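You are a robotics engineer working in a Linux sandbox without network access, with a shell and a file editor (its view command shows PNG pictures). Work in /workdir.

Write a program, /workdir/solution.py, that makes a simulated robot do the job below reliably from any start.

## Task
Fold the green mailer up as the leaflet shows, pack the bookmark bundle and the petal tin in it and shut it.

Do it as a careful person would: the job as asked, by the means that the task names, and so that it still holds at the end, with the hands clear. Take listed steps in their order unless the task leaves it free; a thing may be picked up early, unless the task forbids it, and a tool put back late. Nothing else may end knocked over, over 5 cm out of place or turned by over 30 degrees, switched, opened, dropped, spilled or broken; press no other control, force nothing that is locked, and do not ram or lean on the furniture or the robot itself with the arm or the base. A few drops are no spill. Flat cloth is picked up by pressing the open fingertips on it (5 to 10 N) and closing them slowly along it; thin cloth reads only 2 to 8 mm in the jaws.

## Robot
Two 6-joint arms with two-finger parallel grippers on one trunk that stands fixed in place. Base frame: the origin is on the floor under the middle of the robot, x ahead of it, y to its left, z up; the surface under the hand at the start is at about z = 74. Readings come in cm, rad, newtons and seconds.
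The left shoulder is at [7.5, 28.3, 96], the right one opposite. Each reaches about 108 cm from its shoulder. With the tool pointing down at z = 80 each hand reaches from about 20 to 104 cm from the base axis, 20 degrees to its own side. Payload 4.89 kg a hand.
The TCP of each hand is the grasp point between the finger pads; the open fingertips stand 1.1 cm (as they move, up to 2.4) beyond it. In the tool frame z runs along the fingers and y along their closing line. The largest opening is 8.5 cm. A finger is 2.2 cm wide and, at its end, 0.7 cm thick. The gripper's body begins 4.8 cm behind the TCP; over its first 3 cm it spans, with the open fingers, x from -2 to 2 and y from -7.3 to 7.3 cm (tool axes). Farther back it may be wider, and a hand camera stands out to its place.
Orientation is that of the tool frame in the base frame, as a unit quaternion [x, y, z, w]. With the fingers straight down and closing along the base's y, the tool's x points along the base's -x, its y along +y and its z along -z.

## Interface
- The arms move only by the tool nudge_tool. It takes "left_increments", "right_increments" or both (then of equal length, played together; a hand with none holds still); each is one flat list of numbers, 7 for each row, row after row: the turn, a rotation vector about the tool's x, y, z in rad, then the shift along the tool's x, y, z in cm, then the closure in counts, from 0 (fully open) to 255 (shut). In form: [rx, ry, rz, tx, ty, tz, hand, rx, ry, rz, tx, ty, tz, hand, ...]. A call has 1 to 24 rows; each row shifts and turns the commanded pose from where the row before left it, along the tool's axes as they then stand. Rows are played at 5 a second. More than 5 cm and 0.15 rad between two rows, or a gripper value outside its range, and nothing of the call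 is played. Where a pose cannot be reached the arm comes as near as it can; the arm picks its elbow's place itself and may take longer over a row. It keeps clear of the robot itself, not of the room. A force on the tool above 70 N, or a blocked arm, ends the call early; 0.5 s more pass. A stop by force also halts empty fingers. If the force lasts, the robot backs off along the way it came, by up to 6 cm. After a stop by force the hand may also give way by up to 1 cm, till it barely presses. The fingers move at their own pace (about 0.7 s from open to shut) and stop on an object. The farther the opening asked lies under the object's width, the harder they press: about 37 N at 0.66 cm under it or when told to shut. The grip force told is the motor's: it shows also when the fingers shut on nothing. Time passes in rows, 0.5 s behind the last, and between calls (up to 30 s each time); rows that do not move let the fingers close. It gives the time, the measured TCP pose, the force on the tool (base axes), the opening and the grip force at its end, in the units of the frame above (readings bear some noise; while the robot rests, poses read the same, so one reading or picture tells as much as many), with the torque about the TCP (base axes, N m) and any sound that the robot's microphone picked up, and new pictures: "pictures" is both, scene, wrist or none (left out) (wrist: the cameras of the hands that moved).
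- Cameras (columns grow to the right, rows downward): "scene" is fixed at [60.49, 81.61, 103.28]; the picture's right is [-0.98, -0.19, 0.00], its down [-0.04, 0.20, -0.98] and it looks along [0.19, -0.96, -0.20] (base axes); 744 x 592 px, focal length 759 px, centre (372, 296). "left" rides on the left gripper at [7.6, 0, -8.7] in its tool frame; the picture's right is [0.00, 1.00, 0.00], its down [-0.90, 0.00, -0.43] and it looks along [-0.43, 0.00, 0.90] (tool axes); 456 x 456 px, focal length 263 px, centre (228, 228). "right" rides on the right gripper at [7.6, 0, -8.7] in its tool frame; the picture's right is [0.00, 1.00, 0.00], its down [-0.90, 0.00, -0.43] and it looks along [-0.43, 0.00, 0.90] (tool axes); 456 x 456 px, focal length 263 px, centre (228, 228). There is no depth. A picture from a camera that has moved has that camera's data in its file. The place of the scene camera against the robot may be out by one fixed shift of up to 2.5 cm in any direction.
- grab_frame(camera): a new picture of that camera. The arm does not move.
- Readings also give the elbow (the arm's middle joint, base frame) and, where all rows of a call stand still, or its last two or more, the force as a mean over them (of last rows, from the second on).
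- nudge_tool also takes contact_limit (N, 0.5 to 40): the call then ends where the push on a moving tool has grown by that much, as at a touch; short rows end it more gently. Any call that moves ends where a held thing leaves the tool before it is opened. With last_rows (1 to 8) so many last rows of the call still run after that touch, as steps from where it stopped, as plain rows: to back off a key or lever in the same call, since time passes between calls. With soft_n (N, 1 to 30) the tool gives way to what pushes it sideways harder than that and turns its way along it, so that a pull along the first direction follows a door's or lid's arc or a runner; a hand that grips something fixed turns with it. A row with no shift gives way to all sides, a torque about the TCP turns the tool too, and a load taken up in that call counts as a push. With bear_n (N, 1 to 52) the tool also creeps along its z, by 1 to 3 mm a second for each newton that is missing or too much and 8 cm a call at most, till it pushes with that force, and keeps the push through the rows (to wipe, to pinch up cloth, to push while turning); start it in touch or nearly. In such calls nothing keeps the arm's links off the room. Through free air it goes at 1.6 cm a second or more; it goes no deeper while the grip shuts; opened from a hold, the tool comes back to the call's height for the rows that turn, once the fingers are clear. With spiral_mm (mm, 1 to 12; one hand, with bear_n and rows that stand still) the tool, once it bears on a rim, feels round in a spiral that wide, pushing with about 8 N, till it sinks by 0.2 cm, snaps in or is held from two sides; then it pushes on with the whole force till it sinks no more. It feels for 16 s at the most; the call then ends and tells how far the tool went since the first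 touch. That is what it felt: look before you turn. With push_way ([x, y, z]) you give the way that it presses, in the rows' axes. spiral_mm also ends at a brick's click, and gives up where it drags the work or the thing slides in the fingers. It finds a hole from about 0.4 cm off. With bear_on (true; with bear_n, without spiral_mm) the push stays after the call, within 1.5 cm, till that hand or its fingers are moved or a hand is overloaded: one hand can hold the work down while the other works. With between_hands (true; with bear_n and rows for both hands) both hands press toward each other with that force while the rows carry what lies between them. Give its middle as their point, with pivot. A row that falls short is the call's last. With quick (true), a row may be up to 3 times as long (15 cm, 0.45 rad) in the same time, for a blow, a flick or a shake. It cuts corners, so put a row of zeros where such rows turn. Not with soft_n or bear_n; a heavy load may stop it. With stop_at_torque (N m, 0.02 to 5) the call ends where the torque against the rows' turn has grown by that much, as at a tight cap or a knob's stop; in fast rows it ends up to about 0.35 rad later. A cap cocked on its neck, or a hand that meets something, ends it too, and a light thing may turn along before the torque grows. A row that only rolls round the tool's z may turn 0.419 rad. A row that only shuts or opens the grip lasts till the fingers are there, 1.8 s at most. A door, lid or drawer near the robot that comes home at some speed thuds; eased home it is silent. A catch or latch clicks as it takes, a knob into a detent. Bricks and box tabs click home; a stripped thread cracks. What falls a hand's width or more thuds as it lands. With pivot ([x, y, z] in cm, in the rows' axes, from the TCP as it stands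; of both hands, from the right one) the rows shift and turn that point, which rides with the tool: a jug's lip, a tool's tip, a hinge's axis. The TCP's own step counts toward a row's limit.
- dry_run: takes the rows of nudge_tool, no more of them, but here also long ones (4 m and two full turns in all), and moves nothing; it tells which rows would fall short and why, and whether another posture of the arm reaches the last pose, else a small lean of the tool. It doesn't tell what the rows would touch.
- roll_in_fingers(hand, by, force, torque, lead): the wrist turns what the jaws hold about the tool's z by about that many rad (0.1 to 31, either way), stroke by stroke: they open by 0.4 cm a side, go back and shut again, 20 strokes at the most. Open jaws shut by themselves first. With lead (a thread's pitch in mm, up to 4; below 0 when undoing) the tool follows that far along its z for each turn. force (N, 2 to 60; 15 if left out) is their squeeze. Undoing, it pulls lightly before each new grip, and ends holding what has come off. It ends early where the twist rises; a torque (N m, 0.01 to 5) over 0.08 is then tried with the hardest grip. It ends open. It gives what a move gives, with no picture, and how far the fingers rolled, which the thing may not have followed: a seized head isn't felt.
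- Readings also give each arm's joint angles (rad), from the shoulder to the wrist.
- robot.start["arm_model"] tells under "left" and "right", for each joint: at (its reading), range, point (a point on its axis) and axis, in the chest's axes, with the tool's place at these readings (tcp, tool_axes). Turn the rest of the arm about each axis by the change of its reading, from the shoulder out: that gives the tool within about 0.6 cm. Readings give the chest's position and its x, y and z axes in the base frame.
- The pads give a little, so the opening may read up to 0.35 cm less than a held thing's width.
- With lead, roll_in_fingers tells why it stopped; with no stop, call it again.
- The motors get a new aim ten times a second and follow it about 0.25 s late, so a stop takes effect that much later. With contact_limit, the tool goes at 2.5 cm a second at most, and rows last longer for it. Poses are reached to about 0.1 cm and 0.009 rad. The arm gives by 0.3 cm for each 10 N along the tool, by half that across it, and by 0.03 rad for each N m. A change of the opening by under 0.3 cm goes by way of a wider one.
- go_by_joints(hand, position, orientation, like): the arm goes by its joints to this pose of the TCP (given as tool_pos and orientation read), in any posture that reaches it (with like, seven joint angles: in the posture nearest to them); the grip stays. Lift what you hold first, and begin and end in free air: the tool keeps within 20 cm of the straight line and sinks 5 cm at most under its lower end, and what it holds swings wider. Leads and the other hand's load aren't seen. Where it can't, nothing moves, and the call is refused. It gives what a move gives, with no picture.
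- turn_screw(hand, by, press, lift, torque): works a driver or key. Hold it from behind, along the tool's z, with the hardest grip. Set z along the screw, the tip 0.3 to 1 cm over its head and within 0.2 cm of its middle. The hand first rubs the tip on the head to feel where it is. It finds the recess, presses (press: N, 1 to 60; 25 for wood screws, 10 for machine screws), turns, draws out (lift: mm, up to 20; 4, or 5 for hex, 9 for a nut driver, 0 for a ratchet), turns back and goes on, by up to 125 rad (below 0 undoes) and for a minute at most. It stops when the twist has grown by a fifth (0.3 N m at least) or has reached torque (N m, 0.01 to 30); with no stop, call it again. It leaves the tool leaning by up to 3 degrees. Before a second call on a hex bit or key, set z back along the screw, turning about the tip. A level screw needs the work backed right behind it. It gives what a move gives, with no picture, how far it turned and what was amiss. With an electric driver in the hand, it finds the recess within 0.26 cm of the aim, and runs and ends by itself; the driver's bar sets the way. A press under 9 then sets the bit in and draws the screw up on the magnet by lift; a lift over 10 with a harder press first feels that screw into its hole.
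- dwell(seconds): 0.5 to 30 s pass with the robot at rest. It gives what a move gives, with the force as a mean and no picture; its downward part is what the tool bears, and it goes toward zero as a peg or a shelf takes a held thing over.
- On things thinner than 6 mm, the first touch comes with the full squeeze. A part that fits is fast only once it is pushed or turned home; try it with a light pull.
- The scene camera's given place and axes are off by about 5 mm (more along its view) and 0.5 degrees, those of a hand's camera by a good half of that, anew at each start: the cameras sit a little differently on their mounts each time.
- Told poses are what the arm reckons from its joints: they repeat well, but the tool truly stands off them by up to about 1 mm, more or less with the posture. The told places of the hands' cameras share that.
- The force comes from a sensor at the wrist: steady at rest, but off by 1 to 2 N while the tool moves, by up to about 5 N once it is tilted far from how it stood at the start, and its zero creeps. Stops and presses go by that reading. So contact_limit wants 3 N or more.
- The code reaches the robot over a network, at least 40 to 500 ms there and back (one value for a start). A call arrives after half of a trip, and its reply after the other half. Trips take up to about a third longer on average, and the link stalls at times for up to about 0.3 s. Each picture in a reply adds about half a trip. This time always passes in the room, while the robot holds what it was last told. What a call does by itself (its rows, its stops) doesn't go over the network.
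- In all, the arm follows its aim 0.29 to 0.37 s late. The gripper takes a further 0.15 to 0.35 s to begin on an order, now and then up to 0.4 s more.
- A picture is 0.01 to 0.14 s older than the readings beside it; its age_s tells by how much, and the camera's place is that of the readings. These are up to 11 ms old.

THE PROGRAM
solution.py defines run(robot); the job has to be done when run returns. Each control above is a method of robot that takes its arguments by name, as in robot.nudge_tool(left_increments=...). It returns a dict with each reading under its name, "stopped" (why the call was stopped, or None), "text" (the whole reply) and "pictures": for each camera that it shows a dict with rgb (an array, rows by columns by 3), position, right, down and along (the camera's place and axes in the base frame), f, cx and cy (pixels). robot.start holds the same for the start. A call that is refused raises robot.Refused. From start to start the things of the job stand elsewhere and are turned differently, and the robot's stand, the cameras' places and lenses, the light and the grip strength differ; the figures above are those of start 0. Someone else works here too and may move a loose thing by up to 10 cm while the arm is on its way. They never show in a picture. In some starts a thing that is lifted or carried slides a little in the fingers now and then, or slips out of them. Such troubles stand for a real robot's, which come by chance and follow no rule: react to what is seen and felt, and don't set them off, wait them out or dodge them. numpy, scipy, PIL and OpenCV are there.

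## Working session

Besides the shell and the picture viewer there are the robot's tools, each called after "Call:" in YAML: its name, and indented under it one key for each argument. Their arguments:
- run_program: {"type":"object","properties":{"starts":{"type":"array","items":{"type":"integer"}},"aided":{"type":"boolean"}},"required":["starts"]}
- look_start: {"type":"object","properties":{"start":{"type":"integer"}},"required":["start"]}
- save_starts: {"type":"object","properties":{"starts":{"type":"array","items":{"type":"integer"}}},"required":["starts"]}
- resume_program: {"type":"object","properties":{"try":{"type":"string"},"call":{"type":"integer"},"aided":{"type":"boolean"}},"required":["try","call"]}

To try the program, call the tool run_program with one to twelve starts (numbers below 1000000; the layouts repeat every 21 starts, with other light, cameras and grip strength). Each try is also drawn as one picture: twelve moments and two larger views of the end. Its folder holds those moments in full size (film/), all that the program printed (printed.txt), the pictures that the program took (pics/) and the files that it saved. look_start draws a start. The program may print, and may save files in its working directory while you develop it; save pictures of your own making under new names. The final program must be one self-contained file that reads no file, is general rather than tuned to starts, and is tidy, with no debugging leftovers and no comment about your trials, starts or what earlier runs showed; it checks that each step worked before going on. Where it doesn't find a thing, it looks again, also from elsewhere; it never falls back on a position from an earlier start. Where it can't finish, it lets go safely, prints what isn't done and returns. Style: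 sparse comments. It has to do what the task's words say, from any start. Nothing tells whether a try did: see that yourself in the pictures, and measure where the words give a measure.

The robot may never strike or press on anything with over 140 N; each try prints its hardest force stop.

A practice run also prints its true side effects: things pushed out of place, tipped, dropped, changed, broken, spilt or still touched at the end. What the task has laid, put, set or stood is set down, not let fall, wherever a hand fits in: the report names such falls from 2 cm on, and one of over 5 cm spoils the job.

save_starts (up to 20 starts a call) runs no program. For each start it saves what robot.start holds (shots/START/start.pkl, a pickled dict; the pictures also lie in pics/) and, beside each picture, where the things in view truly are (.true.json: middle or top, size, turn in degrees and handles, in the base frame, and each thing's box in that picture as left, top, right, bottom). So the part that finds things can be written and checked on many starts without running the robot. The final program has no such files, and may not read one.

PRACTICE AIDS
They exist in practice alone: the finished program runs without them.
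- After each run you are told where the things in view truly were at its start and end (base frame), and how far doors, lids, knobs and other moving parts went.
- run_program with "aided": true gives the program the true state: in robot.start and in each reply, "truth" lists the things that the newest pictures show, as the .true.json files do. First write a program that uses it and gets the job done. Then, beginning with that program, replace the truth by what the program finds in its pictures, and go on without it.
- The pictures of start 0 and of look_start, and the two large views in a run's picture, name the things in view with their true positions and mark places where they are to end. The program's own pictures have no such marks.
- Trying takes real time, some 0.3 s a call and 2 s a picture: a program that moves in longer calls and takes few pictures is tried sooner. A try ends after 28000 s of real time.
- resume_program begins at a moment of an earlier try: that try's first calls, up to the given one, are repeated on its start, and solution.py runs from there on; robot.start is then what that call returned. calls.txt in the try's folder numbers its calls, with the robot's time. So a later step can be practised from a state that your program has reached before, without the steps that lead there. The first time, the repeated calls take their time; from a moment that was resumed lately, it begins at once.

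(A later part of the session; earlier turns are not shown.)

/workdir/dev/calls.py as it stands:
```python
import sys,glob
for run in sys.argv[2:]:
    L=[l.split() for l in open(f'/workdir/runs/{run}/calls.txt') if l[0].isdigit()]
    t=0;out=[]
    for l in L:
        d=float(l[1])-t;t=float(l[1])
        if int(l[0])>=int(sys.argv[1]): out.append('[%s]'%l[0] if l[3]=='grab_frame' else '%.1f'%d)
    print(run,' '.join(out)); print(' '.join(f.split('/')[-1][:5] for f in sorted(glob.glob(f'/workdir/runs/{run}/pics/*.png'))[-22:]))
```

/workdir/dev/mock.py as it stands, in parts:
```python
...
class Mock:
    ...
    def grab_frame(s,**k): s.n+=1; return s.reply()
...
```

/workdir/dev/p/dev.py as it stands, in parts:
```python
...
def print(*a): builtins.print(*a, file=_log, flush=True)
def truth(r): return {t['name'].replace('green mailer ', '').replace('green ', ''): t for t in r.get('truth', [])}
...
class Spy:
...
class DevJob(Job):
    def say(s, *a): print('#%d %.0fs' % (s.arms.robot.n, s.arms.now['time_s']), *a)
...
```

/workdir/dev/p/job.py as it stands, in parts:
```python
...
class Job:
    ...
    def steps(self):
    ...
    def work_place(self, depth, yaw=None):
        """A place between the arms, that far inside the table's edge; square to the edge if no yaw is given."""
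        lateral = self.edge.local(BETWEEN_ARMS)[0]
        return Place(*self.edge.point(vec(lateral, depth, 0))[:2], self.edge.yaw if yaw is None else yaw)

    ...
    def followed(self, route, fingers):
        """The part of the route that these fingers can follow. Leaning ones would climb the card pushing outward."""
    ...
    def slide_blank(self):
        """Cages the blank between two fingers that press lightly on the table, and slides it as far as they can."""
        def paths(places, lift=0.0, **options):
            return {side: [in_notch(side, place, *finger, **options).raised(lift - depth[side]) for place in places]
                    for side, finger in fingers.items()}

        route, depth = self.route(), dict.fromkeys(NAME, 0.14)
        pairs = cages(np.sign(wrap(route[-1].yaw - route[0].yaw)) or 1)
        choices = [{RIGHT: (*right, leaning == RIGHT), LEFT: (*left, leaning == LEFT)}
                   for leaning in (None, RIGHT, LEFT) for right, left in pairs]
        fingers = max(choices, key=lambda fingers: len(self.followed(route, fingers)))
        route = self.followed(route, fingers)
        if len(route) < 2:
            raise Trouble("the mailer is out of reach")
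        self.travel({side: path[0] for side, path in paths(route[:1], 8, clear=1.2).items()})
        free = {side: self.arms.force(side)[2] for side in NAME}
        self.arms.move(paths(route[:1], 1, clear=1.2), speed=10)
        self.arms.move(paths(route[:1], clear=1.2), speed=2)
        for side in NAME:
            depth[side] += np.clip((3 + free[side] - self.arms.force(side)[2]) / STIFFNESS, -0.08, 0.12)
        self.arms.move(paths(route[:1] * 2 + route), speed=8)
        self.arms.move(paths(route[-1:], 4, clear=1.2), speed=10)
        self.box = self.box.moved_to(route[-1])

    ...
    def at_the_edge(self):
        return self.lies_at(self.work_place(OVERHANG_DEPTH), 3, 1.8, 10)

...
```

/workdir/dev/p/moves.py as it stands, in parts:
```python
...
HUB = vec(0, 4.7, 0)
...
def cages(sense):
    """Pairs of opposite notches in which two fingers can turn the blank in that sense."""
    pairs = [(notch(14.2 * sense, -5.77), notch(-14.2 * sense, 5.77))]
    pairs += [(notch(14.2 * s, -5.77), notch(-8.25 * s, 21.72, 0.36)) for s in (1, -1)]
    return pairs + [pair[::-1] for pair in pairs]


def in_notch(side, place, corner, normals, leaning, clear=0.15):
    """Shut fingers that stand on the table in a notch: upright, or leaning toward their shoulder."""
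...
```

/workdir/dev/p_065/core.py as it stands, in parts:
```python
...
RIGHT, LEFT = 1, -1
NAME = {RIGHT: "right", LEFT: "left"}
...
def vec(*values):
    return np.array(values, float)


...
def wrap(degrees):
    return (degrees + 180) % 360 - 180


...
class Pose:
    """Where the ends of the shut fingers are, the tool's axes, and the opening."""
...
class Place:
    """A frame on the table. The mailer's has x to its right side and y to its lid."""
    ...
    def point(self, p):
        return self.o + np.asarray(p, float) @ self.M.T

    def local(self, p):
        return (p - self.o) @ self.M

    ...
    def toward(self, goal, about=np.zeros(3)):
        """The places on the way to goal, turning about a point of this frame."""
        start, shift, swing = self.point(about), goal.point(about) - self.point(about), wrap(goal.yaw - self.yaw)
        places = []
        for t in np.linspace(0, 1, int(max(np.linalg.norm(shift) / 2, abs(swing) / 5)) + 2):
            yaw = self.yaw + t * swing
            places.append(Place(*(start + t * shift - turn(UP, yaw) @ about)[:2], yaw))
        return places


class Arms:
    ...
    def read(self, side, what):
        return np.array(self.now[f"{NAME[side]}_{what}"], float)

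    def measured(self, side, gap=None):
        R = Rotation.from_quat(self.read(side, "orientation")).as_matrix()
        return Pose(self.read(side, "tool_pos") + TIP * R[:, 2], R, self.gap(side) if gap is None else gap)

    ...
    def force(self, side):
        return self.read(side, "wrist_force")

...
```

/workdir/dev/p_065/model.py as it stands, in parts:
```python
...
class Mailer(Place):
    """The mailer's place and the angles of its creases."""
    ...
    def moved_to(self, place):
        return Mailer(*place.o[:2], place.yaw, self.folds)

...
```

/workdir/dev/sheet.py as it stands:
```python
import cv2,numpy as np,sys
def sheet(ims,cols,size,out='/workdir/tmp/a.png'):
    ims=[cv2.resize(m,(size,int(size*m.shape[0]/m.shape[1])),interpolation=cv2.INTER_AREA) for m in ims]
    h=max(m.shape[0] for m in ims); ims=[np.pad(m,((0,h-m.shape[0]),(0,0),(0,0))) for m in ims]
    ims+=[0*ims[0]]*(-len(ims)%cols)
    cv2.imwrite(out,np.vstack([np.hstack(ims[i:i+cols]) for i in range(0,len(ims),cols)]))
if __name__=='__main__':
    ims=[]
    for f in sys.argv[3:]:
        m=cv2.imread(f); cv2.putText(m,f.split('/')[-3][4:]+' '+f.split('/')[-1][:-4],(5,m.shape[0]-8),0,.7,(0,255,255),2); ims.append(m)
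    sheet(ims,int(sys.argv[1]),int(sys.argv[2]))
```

```bash
cd /workdir; for r in 0 1 9 8 5 16; do python3 - <<E
import glob,json
L=sorted(glob.glob('runs/068_start$r/look_*.json')); print($r,[l[-8:-5] for l in L][-9:], [f.split('/')[-1][:5] for f in sorted(glob.glob('runs/068_start$r/pics/*.png'))][-36:])
E
done; dev/logs 068_start2 . 260; python3 dev/calls.py 0 068_start2
```

```text
0 ['158', '177', '199', '212', '220', '245', '253', '266', '274'] ['323_r', '325_r', '326_l', '328_r', '329_l', '331_r', '332_l', '334_r', '335_l', '338_r', '340_r', '341_l', '343_r', '344_l', '346_r', '347_l', '350_r', '351_l', '354_r', '356_r', '357_l', '359_r', '360_l', '362_r', '363_l', '365_r', '366_l', '369_r', '371_r', '372_l', '374_r', '375_l', '377_r', '378_l', '380_r', '381_l']
1 ['170', '192', '205', '213', '226', '234', '247', '269', '282'] ['072_l', '075_l', '089_r', '090_l', '100_r', '101_l', '116_r', '117_l', '127_r', '128_l', '144_r', '145_l', '161_r', '162_l', '187_r', '207_r', '208_l', '231_r', '232_l', '235_l', '245_r', '246_l', '254_r', '255_l', '258_l', '268_r', '269_l', '277_r', '278_l', '281_r', '291_r', '292_l', '315_r', '316_l', '329_r', '330_l']
9 ['160', '182', '195', '203', '216', '224', '237', '259', '272'] ['059_l', '061_l', '076_r', '077_l', '088_r', '089_l', '104_r', '105_l', '117_r', '118_l', '134_r', '135_l', '151_r', '152_l', '176_r', '195_r', '197_l', '220_r', '221_l', '224_l', '234_r', '235_l', '243_r', '244_l', '247_l', '257_r', '258_l', '266_r', '267_l', '270_r', '280_r', '281_l', '304_r', '305_l', '318_r', '319_l']
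8 ['152', '174', '187', '195', '209', '217', '230', '246', '254'] ['167_r', '187_r', '188_l', '211_r', '212_l', '216_l', '225_r', '226_l', '234_r', '235_l', '239_l', '250_r', '251_l', '258_r', '259_l', '263_r', '272_r', '273_l', '277_r', '280_r', '289_r', '290_l', '298_r', '299_l', '302_r', '304_r', '305_l', '308_l', '311_r', '312_l', '315_l', '317_r', '318_l', '321_l', '323_r', '324_l']
5 ['120', '134', '155', '159', '180', '199', '221', '235', '243'] ['095_l', '105_r', '106_l', '121_r', '122_l', '134_r', '135_l', '151_r', '152_l', '167_r', '168_l', '192_r', '196_r', '197_l', '221_r', '240_r', '241_l', '264_r', '265_l', '268_l', '279_r', '280_l', '288_r', '289_l', '292_l', '294_r', '295_l', '299_l', '301_r', '302_l', '305_r', '307_r', '308_l', '311_r', '313_r', '314_l']
16 ['092', '101', '115', '129', '150', '169', '191', '205', '213'] ['057_l', '061_r', '064_r', '066_r', '070_l', '073_l', '075_l', '090_r', '091_l', '101_r', '102_l', '117_r', '118_l', '128_r', '129_l', '145_r', '146_l', '162_r', '163_l', '187_r', '206_r', '207_l', '231_r', '232_l', '235_l', '246_r', '247_l', '255_r', '256_l', '259_l', '262_r', '269_r', '275_r', '281_r', '287_r', '294_r']
== 068_start2
#3 2s layout 2
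#6 10s spot bundle [101.11 21.56] 247 err [0.41 0.06] 0
#6 10s draw_near -1 -178.53346623790364 [-10.89 1.54 0]
#12 21s spot bundle [90.38 23.1] 248 err [0.38 0.2] 2
#21 43s spot bundle [92.5 38.62] 249 err [0.3 0.32] 2
#24 47s blank M 82.0 -6.5 145 | err -0.53 -0.13 -0.1 
#30 62s cage (([-11., 23]), 0) (([17., -8]), 0) to [80.33 9.93] 175
#33 66s blank M 80.8 10.1 173 | err -0.46 0.19 0.1 
 #37 NOTE stopped in row 20 (right hand): the force on the tool passed its limit at 70 N (the readings are from after the stop)
#37 80s SETBACK stopped in row 20 (right hand): the force on the tool passed its limit at 70 N (the readings are from after the stop); the commanded pose is now the measured one slide_blank:20<slide_blank:1<bring_blank:6 g 0.00 0.00
#41 86s blank M 72.2 9.0 -137 | err -0.13 -0.15 -1.9 
#46 99s cage (([11., 23]), 0) (([-16., -8]), 0) to [70.93 7.47] -115
#49 102s blank M 70.8 7.4 -116 | err -0.02 0.44 -0.1 
#49 102s TROUBLE Trouble('the mailer is out of reach') slide_blank:1140 < slide_blank:1560 < bring_blank:1164 < run:1575
068_start2 2.3 [2] [3] 3.4 3.6 [6] 2.0 1.9 4.0 1.1 2.3 [12] 3.1 2.3 2.4 6.2 1.6 2.6 1.1 2.6 [21] 3.5 [23] [24] 3.3 1.5 1.4 5.6 2.1 1.4 3.8 [32] [33] 4.7 1.7 2.2 4.7 2.8 3.4 [40] [41] 4.3 1.6 1.4 3.4 1.4 3.4 [48] [49]
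000_l 000_r 000_s 002_r 003_l 007_l 015_l 027_l 030_r 031_l 042_r 043_l 053_r 054_l 063_r 064_l
```

```bash
cd /workdir; python3 dev/sheet.py 4 456 runs/068_start1/pics/29[12]*.png runs/068_start9/pics/28[01]*.png $(ls runs/068_start0/pics/3{1,2}*.png | head -0) runs/068_start5/pics/28[89]*.png runs/068_start8/pics/29[89]*.png runs/068_start2/pics/04[23]*.png runs/068_start2/pics/06[34]*.png; ls runs/068_start0/pics/*.png | sed 's#.*/##' | tr '\n' ' '
```

```text
000_left.png 000_right.png 000_scene.png 002_right.png 003_left.png 007_left.png 019_left.png 022_right.png 023_left.png 032_right.png 033_left.png 037_right.png 040_right.png 042_right.png 046_left.png 049_left.png 051_left.png 066_right.png 067_left.png 078_right.png 079_left.png 094_right.png 095_left.png 107_right.png 108_left.png 124_right.png 125_left.png 141_right.png 142_left.png 166_right.png 170_right.png 171_left.png 195_right.png 214_right.png 215_left.png 238_right.png 239_left.png 243_left.png 252_right.png 253_left.png 261_right.png 262_left.png 265_left.png 267_right.png 268_left.png 272_left.png 274_right.png 275_left.png 278_left.png 288_right.png 289_left.png 296_right.png 297_left.png 300_right.png 310_right.png 311_left.png 319_right.png 320_left.png 323_right.png 325_right.png 326_left.png 328_right.png 329_left.png 331_right.png 332_left.png 334_right.png 335_left.png 338_right.png 340_right.png 341_left.png 343_right.png 344_left.png 346_right.png 347_left.png 350_right.png 351_left.png 354_right.png 356_right.png 357_left.png 359_right.png 360_left.png 362_right.png 363_left.png 365_right.png 366_left.png 369_right.png 371_right.png 372_left.png 374_right.png 375_left.png 377_right.png 378_left.png 380_right.png 381_left.png 
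```

View /workdir/tmp/a.png

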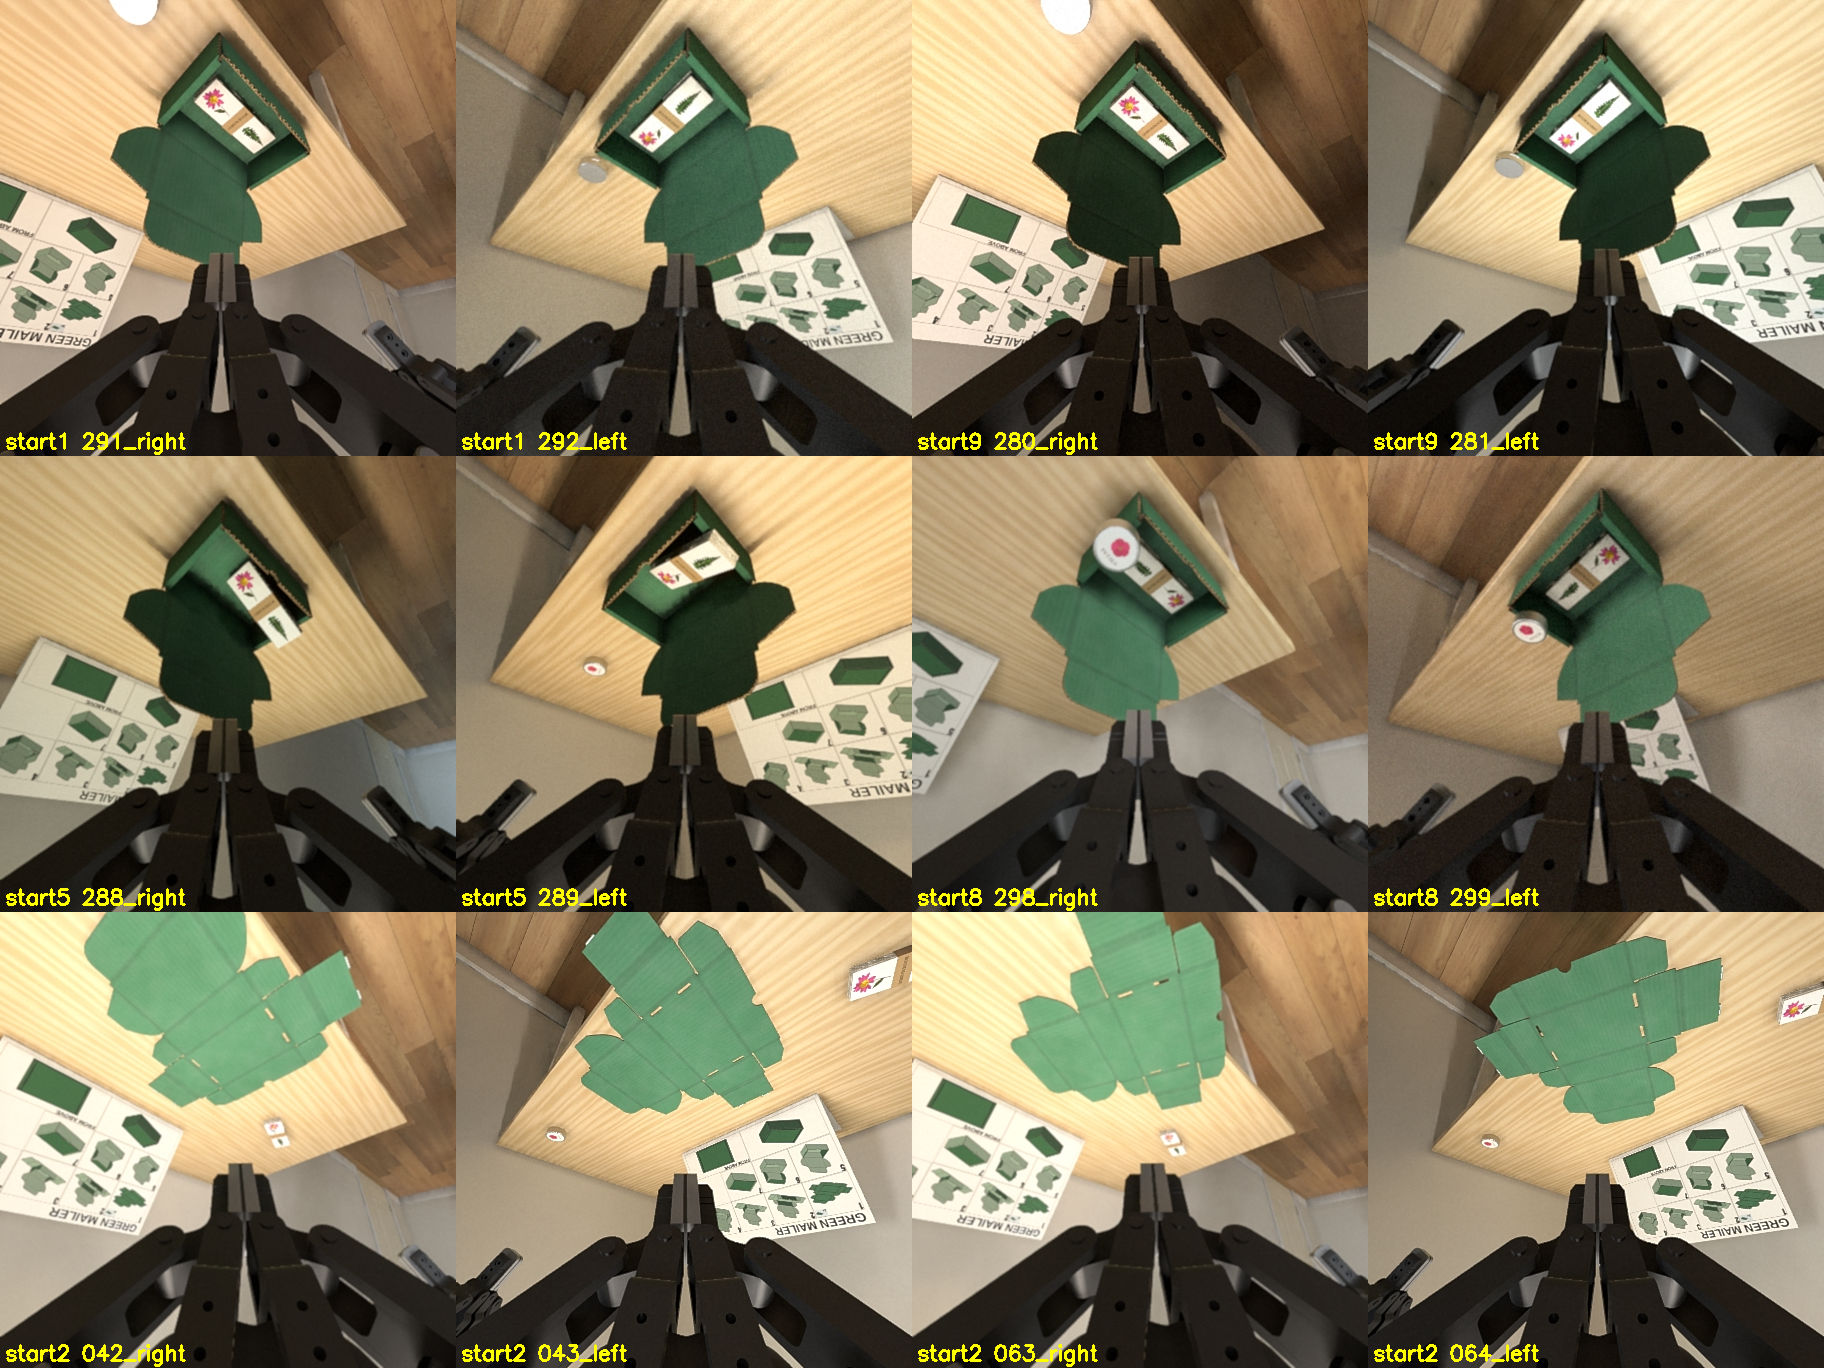

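```bash
cd /workdir; cat > tmp/cage.py <<'E'
import sys
exec("".join(open(f"/workdir/dev/p/{p}.py").read() for p in "core model find moves job".split()))
np.set_printoptions(precision=1, suppress=True, linewidth=220)
def plan(edge,box,extent=(-60,58),verbose=True):
    j=object.__new__(Job); j.edge=edge; j.box=box; j.extent=extent
    route=j.route(); pairs = cages(np.sign(wrap(route[-1].yaw - route[0].yaw)) or 1)
    choices = [{RIGHT: (*right, leaning == RIGHT), LEFT: (*left, leaning == LEFT)} for leaning in (None, RIGHT, LEFT) for right, left in pairs]
    fingers = max(choices, key=lambda fingers: len(j.followed(route, fingers)))
    r=j.followed(route,fingers)
    if verbose:
        print(len(route),len(r),[(s,f[0][:2],f[2]) for s,f in fingers.items()])
        for p in r: print(p.o[:2],round(p.yaw),[(in_notch(s,p,*f).p[:2], round(edge.local(in_notch(s,p,*f).p)[1],1)) for s,f in fingers.items()])
    return j,r,fingers
if __name__=='__main__':
    plan(Place(65,0,-90),Mailer(80.9,10.4,173))
E
python3 tmp/cage.py | sed 's/np.float64//g; s/array//g'; python3 dev/calls.py 0 062_start213 | cut -c1-400; cat runs/064_start213/printed.txt | head -30
```

```text
23 15 [(1, ([ 8.2, 21.7]), False), (-1, ([-14.2,  -5.8]), True)]
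[80.9 10.4] 173 [(([ 68.6, -10.9]), (3.6)), (([97.1, 14.8]), (32.1))]
[80.6 10.7] 173 [(([ 68.3, -10.7]), (3.3)), (([96.8, 15.1]), (31.8))]
[80.2 10.7] 178 [(([ 69.7, -11.5]), (4.7)), (([96. , 16.4]), (31.0))]
[79.8 10.7] 182 [(([ 71.2, -12.3]), (6.2)), (([95.1, 17.7]), (30.1))]
[79.4 10.7] 187 [(([ 72.7, -12.9]), (7.7)), (([94.1, 18.8]), (29.1))]
[79.  10.6] 192 [(([ 74.3, -13.4]), (9.3)), (([93. , 19.9]), (28.0))]
[78.6 10.5] 197 [(([ 76. , -13.7]), (11.0)), (([91.8, 20.9]), (26.8))]
[78.3 10.4] 202 [(([ 77.6, -13.9]), (12.6)), (([90.5, 21.8]), (25.5))]
[77.9 10.2] 206 [(([ 79.2, -14. ]), (14.2)), (([89.2, 22.5]), (24.2))]
[77.6 10. ] 211 [(([ 80.8, -13.9]), (15.8)), (([87.8, 23.2]), (22.8))]
[77.3  9.8] 216 [(([ 82.4, -13.7]), (17.4)), (([86.4, 23.7]), (21.4))]
[76.9  9.6] 220 [(([ 83.9, -13.4]), (18.9)), (([84.9, 24.1]), (19.9))]
[76.7  9.3] 225 [(([ 85.6, -13.1]), (20.6)), (([83.4, 24.4]), (18.4))]
[76.4  9. ] 230 [(([ 87.2, -12.6]), (22.2)), (([81.8, 24.5]), (16.8))]
[75.6  8.7] -126 [(([ 88.1, -12. ]), (23.1)), (([79.9, 24.5]), (14.9))]
062_start213 2.7 [2] [3] 4.6 2.9 [6] 3.0 2.3 2.3 7.4 1.6 2.5 1.2 2.1 [15] 4.0 [17] [18] 3.3 1.6 1.3 5.5 5.2 1.3 3.6 [26] [27] 4.4 2.4 1.3 2.3 2.8 2.7 [34] [35] 3.5 1.5 1.3 5.6 1.5 1.3 3.3 [43] [44] 3.5 2.5 [47] 3.4 [49] 3.4 [51] 3.3 4.0 [54] 3.4 [56] 3.4 [58] 4.8 4.5 2.2 1.5 2.5 5.6 0.9 2.9 1.5 2.9 [69] [70] 8.6 4.5 3.6 5.5 1.1 2.5 2.7 [78] [79] 12.2 3.3 1.5 1.8 3.1 5.6 1.3 4.1 2.6 2.1 4.2 [91] [9
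145_r 146_l 162_r 163_l 187_r 206_r 207_l 230_r 231_l 235_l 243_r 244_l 248_l 258_r 259_l 263_r 273_r 274_l 297_r 298_l 310_r 311_l
time_s: 69.9
left_tool_pos: [77.21, 26.15, 76.39]
left_orientation: [0.114, 0.993, 0.0, -0.003]
left_wrist_force: [0.7, 0.7, 1.7]
left_moment: [-0.04, 0.0, 0.01]
left_finger_gap: 0.0
left_grasp_force: 26.9
right_tool_pos: [80.85, -11.79, 76.41]
right_orientation: [-0.203, 0.979, 0.001, 0.0]
right_wrist_force: [-0.1, 0.2, -0.3]
right_moment: [-0.04, -0.02, 0.01]
right_finger_gap: 0.0
right_grasp_force: 32.2
stops so far: 1, the hardest at 70 N
stopped in row 9 (left hand): the force on the tool passed its limit at 70 N (the readings are from after the stop); the commanded pose is now the measured one
[('green mailer', [72.0, 2.7, 74.2], -36.0)]
```

```bash
cd /workdir; grep -l 'limit at' runs/*/log.txt | while read f; do echo $f $(grep -A1 'NOTE.*limit at' $f | grep -o -E 'row [0-9]+ \([a-z]+|stop\);.*one [a-z_:0-9<]+' | sed 's/stop);.*one//' | tr '\n' ' ' | cut -c1-160); done | tail -20; ls -d runs/*_start2
cat > solution.py <<'E'
def run(robot):
    print("\n".join(l for l in robot.start["text"].split("\n") if not l.startswith("chest") and "joint" not in l and "elbow" not in l))
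    for t in robot.grab_frame(camera="scene").get("truth", []):
        if t["name"] == "green mailer": print(t["name"], t.get("centre"), t.get("yaw"), t.get("tilt"))
E
```

```text
runs/012_start4/log.txt row 5 (left
runs/046_start50/log.txt row 5 (left row 5 (left roll_open_sides:5
runs/047_start45/log.txt row 8 (left row 8 (left
runs/048_start43/log.txt row 5 (left row 5 (left slide_blank:16<slide_blank:1<bring_blank:6
runs/061_start139/log.txt row 21 (left row 21 (left push_ears:6
runs/068_start2/log.txt row 20 (right row 20 (right slide_blank:20<slide_blank:1<bring_blank:6
runs/068_start2
```

Call:
resume_program:
  try: "068_start2"
  call: 37
  aided: true

```text
start 2: the program ran to its end; ended at 80 s after 1 calls; force stops 1, the hardest at 70 N; side effects: none; picture: runs/069_start2/film.png
truly, at the start (base frame, cm): green mailer middle [82.0, -6.5, 74.1], turned 145.0 degrees; bookmark bundle middle [100.7, 21.5, 74.8], turned -113.0 degrees; green mailer inside top [81.8, -6.8, 74.3], turned 145.0 degrees; petal tin middle [75.0, -39.1, 74.9], turned 134.0 degrees; green mailer tuck flap middle [67.7, -26.9, 74.1], turned to -0.0 degrees (shut 90.0, open 0.0); green mailer right lid wing middle [63.8, -14.5, 74.1], turned to 0.0 degrees (shut 90.0, open 0.0); green mailer lid middle [72.3, -20.3, 74.1], turned to -0.0 degrees (shut 90.0, open 0.0); green mailer left lid wing middle [80.7, -26.4, 74.1], turned to 0.0 degrees (shut 90.0, open 0.0); green mailer back wall middle [77.1, -13.5, 74.1], turned to -0.0 degrees (shut 90.0, open 0.0); green mailer right back ear middle [67.8, -6.8, 74.1], turned to 0.0 degrees (shut 90.0, open 0.0); green mailer left back ear middle [86.6, -20.0, 74.1], turned to 0.0 degrees (shut 90.0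, open 0.0)
truly, at the end (base frame, cm): green mailer middle [72.5, 8.1, 74.2], turned -137.0 degrees; bookmark bundle middle [92.2, 38.3, 74.8], turned -113.0 degrees; green mailer left front ear middle [75.3, 22.1, 74.2], turned to 0.0 degrees (shut 90.0, open 0.0); green mailer right lid wing middle [76.5, -11.4, 74.2], turned to 0.0 degrees (shut 90.0, open 0.0); green mailer left wall top middle [83.9, 18.6, 74.2], turned to 0.0 degrees (shut 90.0, open 0.0); green mailer left outer wall middle [81.5, 16.4, 74.2], turned to -0.0 degrees (shut 90.0, open 0.0); green mailer left inner wall middle [86.3, 20.8, 74.2], turned to 0.0 degrees (shut 90.0, open 0.0); green mailer tuck flap middle [89.5, -10.2, 74.2], turned to 0.1 degrees (shut 90.0, open 0.0); green mailer lid middle [84.0, -4.3, 74.2], turned to -0.0 degrees (shut 90.0, open 0.0); green mailer right back ear middle [69.8, -5.8, 74.2], turned to 0.1 degrees (shut 90.0, open 0.0); green mailer front wall middle [66.8, 14.4, 74.2], turned to 0.0 degrees (shut 90.0, open 0.0); green mailer left back ear middle [86.7, 9.7, 74.2], turned to 0.0 degrees (shut 90.0, open 0.0); green mailer back wall middle [78.4, 1.8, 74.2], turned to -0.0 degrees (shut 90.0, open 0.0); green mailer left lid wing middle [91.7, 2.6, 74.2], turned to 0.0 degrees (shut 90.0, open 0.0); green mailer right inner wall middle [58.8, -4.5, 74.2], turned to 0.1 degrees (shut 90.0, open 0.0); green mailer right front ear middle [58.4, 6.5, 74.2], turned to 0.0 degrees (shut 90.0, open 0.0)
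truly, parts that move: green mailer tuck flap turns from 90 (shut) to 0 (open) degrees: -0 at the start, -0 to 0.1 on the way, 0.1 at the end; green mailer right lid wing turns from 90 (shut) to 0 (open) degrees: 0 at the start, 0 to 0 on the way, 0 at the end; green mailer lid turns from 90 (shut) to 0 (open) degrees: -0 at the start, -0 to -0 on the way, -0 at the end; green mailer left lid wing turns from 90 (shut) to 0 (open) degrees: 0 at the start, 0 to 0 on the way, 0 at the end; green mailer back wall turns from 90 (shut) to 0 (open) degrees: -0 at the start, -0 to -0 on the way, -0 at the end; green mailer right back ear turns from 90 (shut) to 0 (open) degrees: 0 at the start, 0 to 0.1 on the way, 0.1 at the end; green mailer left back ear turns from 90 (shut) to 0 (open) degrees: 0 at the start, 0 to 0 on the way, 0 at the end; green mailer front wall turns from 90 (shut) to 0 (open) degrees: 0 at the start, 0 to 0 on the way, 0 at the end
time_s: 79.9
left_tool_pos: [78.56, 24.07, 76.56]
left_orientation: [0.121, 0.958, -0.033, 0.258]
left_wrist_force: [-2.7, -0.1, 3.0]
left_moment: [0.04, -0.05, 0.01]
left_finger_gap: 0.0
left_grasp_force: 32.1
right_tool_pos: [80.75, -14.69, 76.42]
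right_orientation: [-0.18, 0.984, -0.001, -0.003]
right_wrist_force: [-0.4, -0.2, 1.1]
right_moment: [0.04, 0.02, 0.01]
right_finger_gap: 0.0
right_grasp_force: 24.2
stops so far: 1, the hardest at 70 N
stopped in row 20 (right hand): the force on the tool passed its limit at 70 N (the readings are from after the stop); the commanded pose is now the measured one
green mailer [72.5, 8.1, 74.2] -137.0 0
```

```bash
cd /workdir; cat > tmp/x.py <<'E'
def run(robot):
    job = DevJob(Spy(robot, 33)); job.edge = Place(65, 0, -90); job.extent = (-60, 58); job.arms.aim = {h: job.arms.measured(h, 0.0) for h in NAME}
    job.box = Mailer(81.24, 9.86, 173.1)
    move = job.arms.move
    def chunked(paths, **o):
        n = len(paths[1])
        if n < 6: return move(paths, **o)
        job.say(n)
        move({h: p[:n - 6] for h, p in paths.items()}, **o)
        for i in range(n - 6, n):
            plan = {h: [Pose(p[i-1].p + t * (p[i].p - p[i-1].p), p[i].R) for t in (1/3, 2/3, 1)] for h, p in paths.items()}
            for k in range(3):
                move({h: [q[k]] for h, q in plan.items()}, **o)
                T = truth(job.arms.robot.grab_frame(camera='scene')); m = T.get('mailer'); w = T.get('right inner wall')
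                tab = Place(*m['centre'][:2], m['yaw']).point(vec(21.4, 5, 0)) if m else ''
                job.say(i, k, 'R', job.arms.force(1), 'L', job.arms.force(-1), m and (m['centre'], m['yaw'], m['tilt']), w and (w['centre'], w['now'], w.get('size')), tab)
    job.arms.move = chunked
    try: Job.slide_blank(job)
    except Exception as e: job.say(repr(e))
E
cd dev; EXTRA=tmp/x.py ./mk "until=99"; cd ..; python3 - <<'E'
import cv2,glob
im=cv2.imread('runs/068_start2/pics/042_right.png')[20:130,290:400]
im2=cv2.imread('runs/068_start2/pics/043_left.png')[0:110,100:210]
import numpy as np
cv2.imwrite('tmp/a.png',cv2.resize(np.hstack([im,im2]),None,fx=6,fy=6,interpolation=cv2.INTER_CUBIC))
E
```

```text
(no output)
```

Call:
resume_program:
  try: "068_start2"
  call: 33
  aided: true

```text
start 2: the program ran to its end; ended at 102 s after 41 calls; force stops 0; side effects: none; picture: runs/070_start2/film.png
truly, at the start (base frame, cm): green mailer middle [82.0, -6.5, 74.1], turned 145.0 degrees; bookmark bundle middle [100.7, 21.5, 74.8], turned -113.0 degrees; green mailer inside top [81.8, -6.8, 74.3], turned 145.0 degrees; petal tin middle [75.0, -39.1, 74.9], turned 134.0 degrees; green mailer tuck flap middle [67.7, -26.9, 74.1], turned to -0.0 degrees (shut 90.0, open 0.0); green mailer right lid wing middle [63.8, -14.5, 74.1], turned to 0.0 degrees (shut 90.0, open 0.0); green mailer lid middle [72.3, -20.3, 74.1], turned to -0.0 degrees (shut 90.0, open 0.0); green mailer left lid wing middle [80.7, -26.4, 74.1], turned to 0.0 degrees (shut 90.0, open 0.0); green mailer back wall middle [77.1, -13.5, 74.1], turned to -0.0 degrees (shut 90.0, open 0.0); green mailer right back ear middle [67.8, -6.8, 74.1], turned to 0.0 degrees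 (shut 90.0, open 0.0); green mailer left back ear middle [86.6, -20.0, 74.1], turned to 0.0 degrees (shut 90.0, open 0.0)
truly, at the end (base frame, cm): green mailer middle [75.2, 9.1, 74.2], turned -128.0 degrees; bookmark bundle middle [92.2, 38.3, 74.8], turned -113.0 degrees; green mailer inside top [75.5, 8.9, 74.3], turned -128.0 degrees; petal tin middle [75.0, -39.1, 74.9], turned 134.0 degrees; green mailer left front ear middle [75.5, 23.4, 74.2], turned to -0.0 degrees (shut 90.0, open 0.0); green mailer right lid wing middle [82.4, -9.4, 74.2], turned to 0.0 degrees (shut 90.0, open 0.0); green mailer left wall top middle [84.6, 21.4, 74.2], turned to 0.4 degrees (shut 90.0, open 0.0); green mailer left inner wall middle [86.6, 23.9, 74.2], turned to 0.0 degrees (shut 90.0, open 0.0); green mailer left outer wall middle [82.7, 18.8, 74.2], turned to -0.0 degrees (shut 90.0, open 0.0); green mailer tuck flap middle [95.0, -6.1, 74.2], turned to 0.0 degrees (shut 90.0, open 0.0); green mailer lid middle [88.6, -1.2, 74.2], turned to 0.0 degrees (shut 90.0, open 0.0); green mailer right back ear middle [74.9, -5.1, 74.2], turned to 0.1 degrees (shut 90.0, open 0.0); green mailer front wall middle [68.4, 14.3, 74.2], turned to 0.1 degrees (shut 90.0, open 0.0); green mailer left back ear middle [88.9, 13.1, 74.2], turned to 0.0 degrees (shut 90.0, open 0.0); green mailer back wall middle [82.0, 3.9, 74.2], turned to -0.1 degrees (shut 90.0, open 0.0); green mailer left lid wing middle [95.0, 6.9, 74.2], turned to 0.0 degrees (shut 90.0, open 0.0)
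truly, parts that move: green mailer tuck flap turns from 90 (shut) to 0 (open) degrees: -0 at the start, -0 to -0 on the way, 0 at the end; green mailer right lid wing turns from 90 (shut) to 0 (open) degrees: 0 at the start, 0 to 0 on the way, 0 at the end; green mailer lid turns from 90 (shut) to 0 (open) degrees: -0 at the start, -0 to -0 on the way, 0 at the end; green mailer left lid wing turns from 90 (shut) to 0 (open) degrees: 0 at the start, 0 to 0 on the way, 0 at the end; green mailer back wall turns from 90 (shut) to 0 (open) degrees: -0 at the start, -0.1 to -0 on the way, -0.1 at the end; green mailer right back ear turns from 90 (shut) to 0 (open) degrees: 0 at the start, 0 to 0.1 on the way, 0.1 at the end; green mailer left back ear turns from 90 (shut) to 0 (open) degrees: 0 at the start, 0 to 0 on the way, 0 at the end; green mailer front wall turns from 90 (shut) to 0 (open) degrees: 0 at the start, 0 to 0.1 on the way, 0.1 at the end
```

```bash
cd /workdir; dev/logs 070 . 230
```

```text
== 070_start2
#36 74s 17
#39 80s 11 0 R [-4.3 -1.4 6.3] L [1.8 -1.4 1.5] ([77.7, 11.0, 74.2], -155.0, 0) None [60.42 -2.58 74]
#41 81s 11 1 R [-4.4 -0.2 6.3] L [2.6 -1.3 2.1] ([77.5, 11.0, 74.2], -153.0, 0) None [60.7 -3.17 74]
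#43 82s 11 2 R [-4.2 -0.3 5.8] L [2.3 -0.8 1.7] ([77.4, 10.9, 74.2], -152.0, 0) None [60.85 -3.56 74]
#45 83s 12 0 R [-4.6 -1.6 6] L [1.6 -1.6 1.8] ([77.3, 10.8, 74.2], -150.0, 0) None [61.27 -4.23 74]
#47 84s 12 1 R [-3.9 -0.2 5.7] L [3.3 -0.4 3.6] ([77.1, 10.8, 74.2], -149.0, 0) None [61.33 -4.51 74]
#49 86s 12 2 R [-3.7 -1.2 5] L [3.5 -1.1 3.8] ([77.0, 10.7, 74.2], -147.0, 0) None [61.78 -5.15 74]
#51 87s 13 0 R [-3.8 -1.5 5.3] L [2.7 -0.8 3.7] ([76.9, 10.5, 74.2], -145.0, 0) None [62.24 -5.87 74]
#53 88s 13 1 R [-3.4 -1 5] L [3 -0.9 2.5] ([76.8, 10.4, 74.2], -144.0, 0) None [62.43 -6.22 74]
#55 89s 13 2 R [-4.1 -1.3 6.4] L [3.3 -1.1 3.5] ([76.6, 10.3, 74.2], -142.0, 0) None [62.81 -6.82 74]
#57 90s 14 0 R [-3.8 -1.3 5.5] L [3.8 -0.7 4] ([76.5, 10.2, 74.2], -141.0, 0) None [63.02 -7.15 74]
#59 92s 14 1 R [-4.4 -1.5 6.3] L [3.2 -0.8 3.4] ([76.4, 10.1, 74.2], -139.0, 0) None [63.53 -7.71 74]
#61 93s 14 2 R [-4.2 -1.7 5.7] L [3 -0.3 3.6] ([76.3, 9.9, 74.2], -137.0, 0) None [64.06 -8.35 74]
#63 94s 15 0 R [-4.5 -1.5 5.7] L [3.4 -0.1 3.2] ([76.2, 9.9, 74.2], -136.0, 0) None [64.28 -8.56 74]
#65 95s 15 1 R [-3.4 -1.7 5.3] L [3.6 -0.2 3.7] ([76.1, 9.7, 74.2], -134.0, 0) None [64.83 -9.17 74]
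#67 96s 15 2 R [-4 -1.8 6.3] L [3.3 -0.9 3.1] ([76.0, 9.6, 74.2], -133.0, 0) None [65.06 -9.46 74]
#69 98s 16 0 R [-3.4 -2.6 6.4] L [3.2 -0.8 3.2] ([75.7, 9.5, 74.2], -131.0, 0) None [65.43 -9.93 74]
#71 99s 16 1 R [-4.2 -2.5 5.9] L [4 -0.7 3.8] ([75.5, 9.3, 74.2], -129.0, 0) None [65.92 -10.48 74]
#73 100s 16 2 R [-3.7 -2.8 6.5] L [3.6 -0.8 3.3] ([75.2, 9.2, 74.2], -128.0, 0) None [65.96 -10.74 74]
```

View /workdir/tmp/a.png

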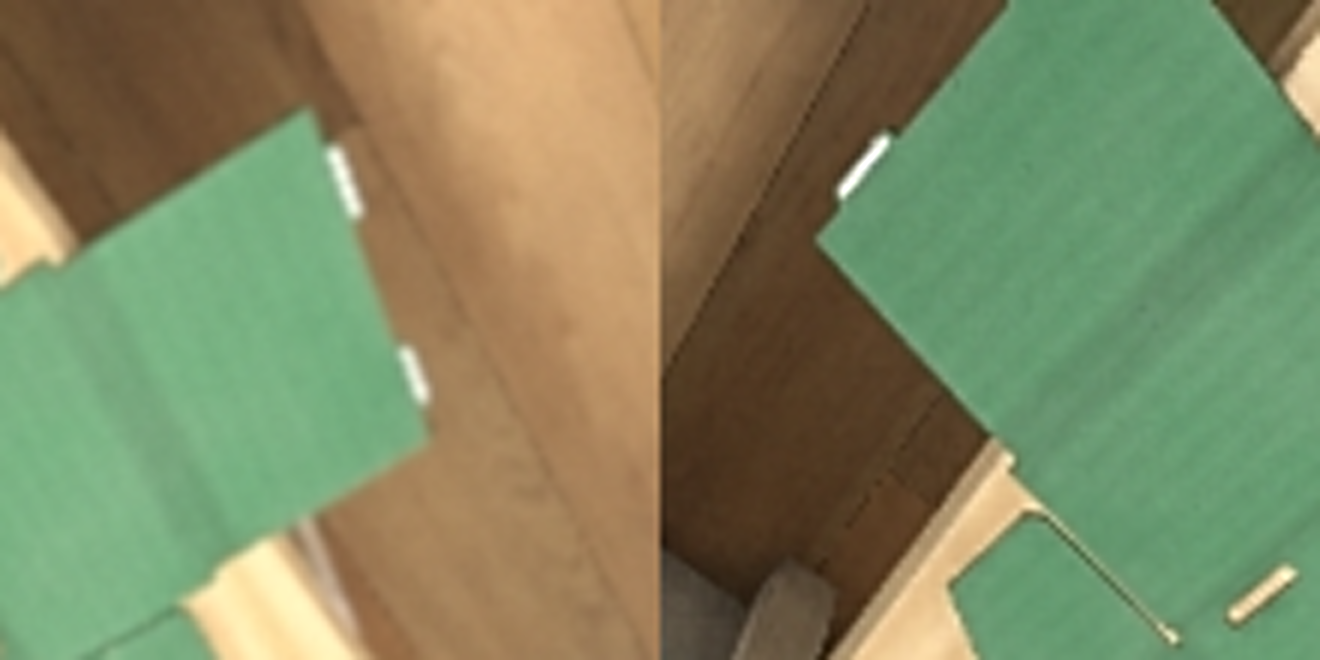

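```bash
cd /workdir; cat > tmp/sync.py <<'E'
exec(open('/workdir/tmp/cage.py').read().split("if __name__")[0])
for edge,box in ((Place(65,0,-90),Mailer(81.24,9.86,173.1)),(Place(65,0,-90),Mailer(80.8,10.1,173)),(Place(59.5,0,-90),Mailer(73,3,-28))):
    j,r,f=plan(edge,box,verbose=False); A=object.__new__(Arms)
    P={s:[in_notch(s,p,*g) for p in r] for s,g in f.items()}; A.aim={s:p[0] for s,p in P.items()}
    print(len(r),{s:len(A.steps(s,p,float(sys.argv[1])/5,.12)) for s,p in P.items()})
E
python3 tmp/sync.py 8
python3 - <<'E'
s=open('dev/p/core.py').read()
s=s.replace("int(max(np.linalg.norm(shift) / 2, abs(swing) / 5)) + 2","int(max(np.linalg.norm(shift), abs(swing) / 3)) + 2")
open('dev/p/core.py','w').write(s)
s=open('dev/p/job.py').read()
s=s.replace("self.arms.move(paths(route[:1] * 2 + route), speed=8)","self.arms.move(paths(route[:1] * 2 + route), speed=12)  # One row for each place keeps the hands in step.")
open('dev/p/job.py','w').write(s)
E
python3 tmp/sync.py 12
cat > tmp/fuzz.py <<'E'
exec(open('/workdir/tmp/cage.py').read().split("if __name__")[0])
rng=np.random.default_rng(int(sys.argv[1])); import collections; C=collections.Counter()
for n in range(int(sys.argv[2])):
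    name,edge,ext=[('59',Place(59.5,0,-90),(-60,58)),('65',Place(65,0,-90),(-50,68)),('L7',Place(42.4,-42.1,-134.8),(-70,49))][n%3]
    j=object.__new__(Job); j.edge=edge
    o=j.work_place(rng.uniform(3,26)).point(vec(rng.uniform(-15,22),0,0)); yaw=edge.yaw+rng.choice([rng.uniform(-180,180),rng.uniform(-50,50)])
    box=Mailer(*o[:2],yaw); 
    if edge.local(box.point(HUB))[1]<7: continue
    start=(edge.local(o)[:2]-j.edge.local(j.work_place(0).o)[:2]).round(),round(wrap(yaw-edge.yaw)); res='slow'
    for k in range(10):
        j,r,f=plan(edge,box,ext,False)
        if j.at_the_edge(): res='ok'; break
        if len(r)<2: res='stuck'; break
        for s,g in f.items():
            d=np.array([edge.local(in_notch(s,p,*g).p)[1] for p in r])
            if ((np.minimum.accumulate(d)<-1)&(d>-1)).any(): C[name,'climb']+=1
        box=box.moved_to(r[-1])
    C[name,res]+=1
    if res!='ok': print(name,res,start,'->',(edge.local(box.o)[:2]-j.edge.local(j.work_place(0).o)[:2]).round(),round(wrap(box.yaw-edge.yaw)))
print(sorted(C.items()))
E
time python3 tmp/fuzz.py 0 120
```

```text
15 {1: 23, -1: 16}
15 {1: 23, -1: 16}
16 {1: 25, -1: 16}
24 {1: 24, -1: 24}
24 {1: 24, -1: 24}
25 {1: 25, -1: 25}
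65 stuck (array([-7., 23.]), 44) -> [-7. 23.] 44
59 stuck (array([-9., 25.]), 39) -> [-9. 25.] 39
L7 stuck (array([5., 9.]), 43) -> [5. 9.] 43
L7 stuck (array([-13.,  23.]), -43) -> [-13.  23.] -43
65 stuck (array([3., 5.]), -32) -> [2. 5.] -18
L7 stuck (array([14., 26.]), -5) -> [14. 26.] -5
65 stuck (array([16., 26.]), 48) -> [16. 26.] 48
L7 stuck (array([ 7., 22.]), -8) -> [ 7. 22.] -8
65 stuck (array([2., 5.]), -27) -> [1. 5.] -21
L7 slow (array([ 6., 12.]), 175) -> [ 5. 16.] 100
65 stuck (array([16., 21.]), -35) -> [16. 21.] -35
[(('59', 'climb'), 3), (('59', 'ok'), 38), (('59', 'stuck'), 1), (('65', 'climb'), 2), (('65', 'ok'), 31), (('65', 'stuck'), 5), (('L7', 'climb'), 6), (('L7', 'ok'), 32), (('L7', 'slow'), 1), (('L7', 'stuck'), 4)]
real	0m3.196s
user	0m3.365s
sys	0m0.028s
```

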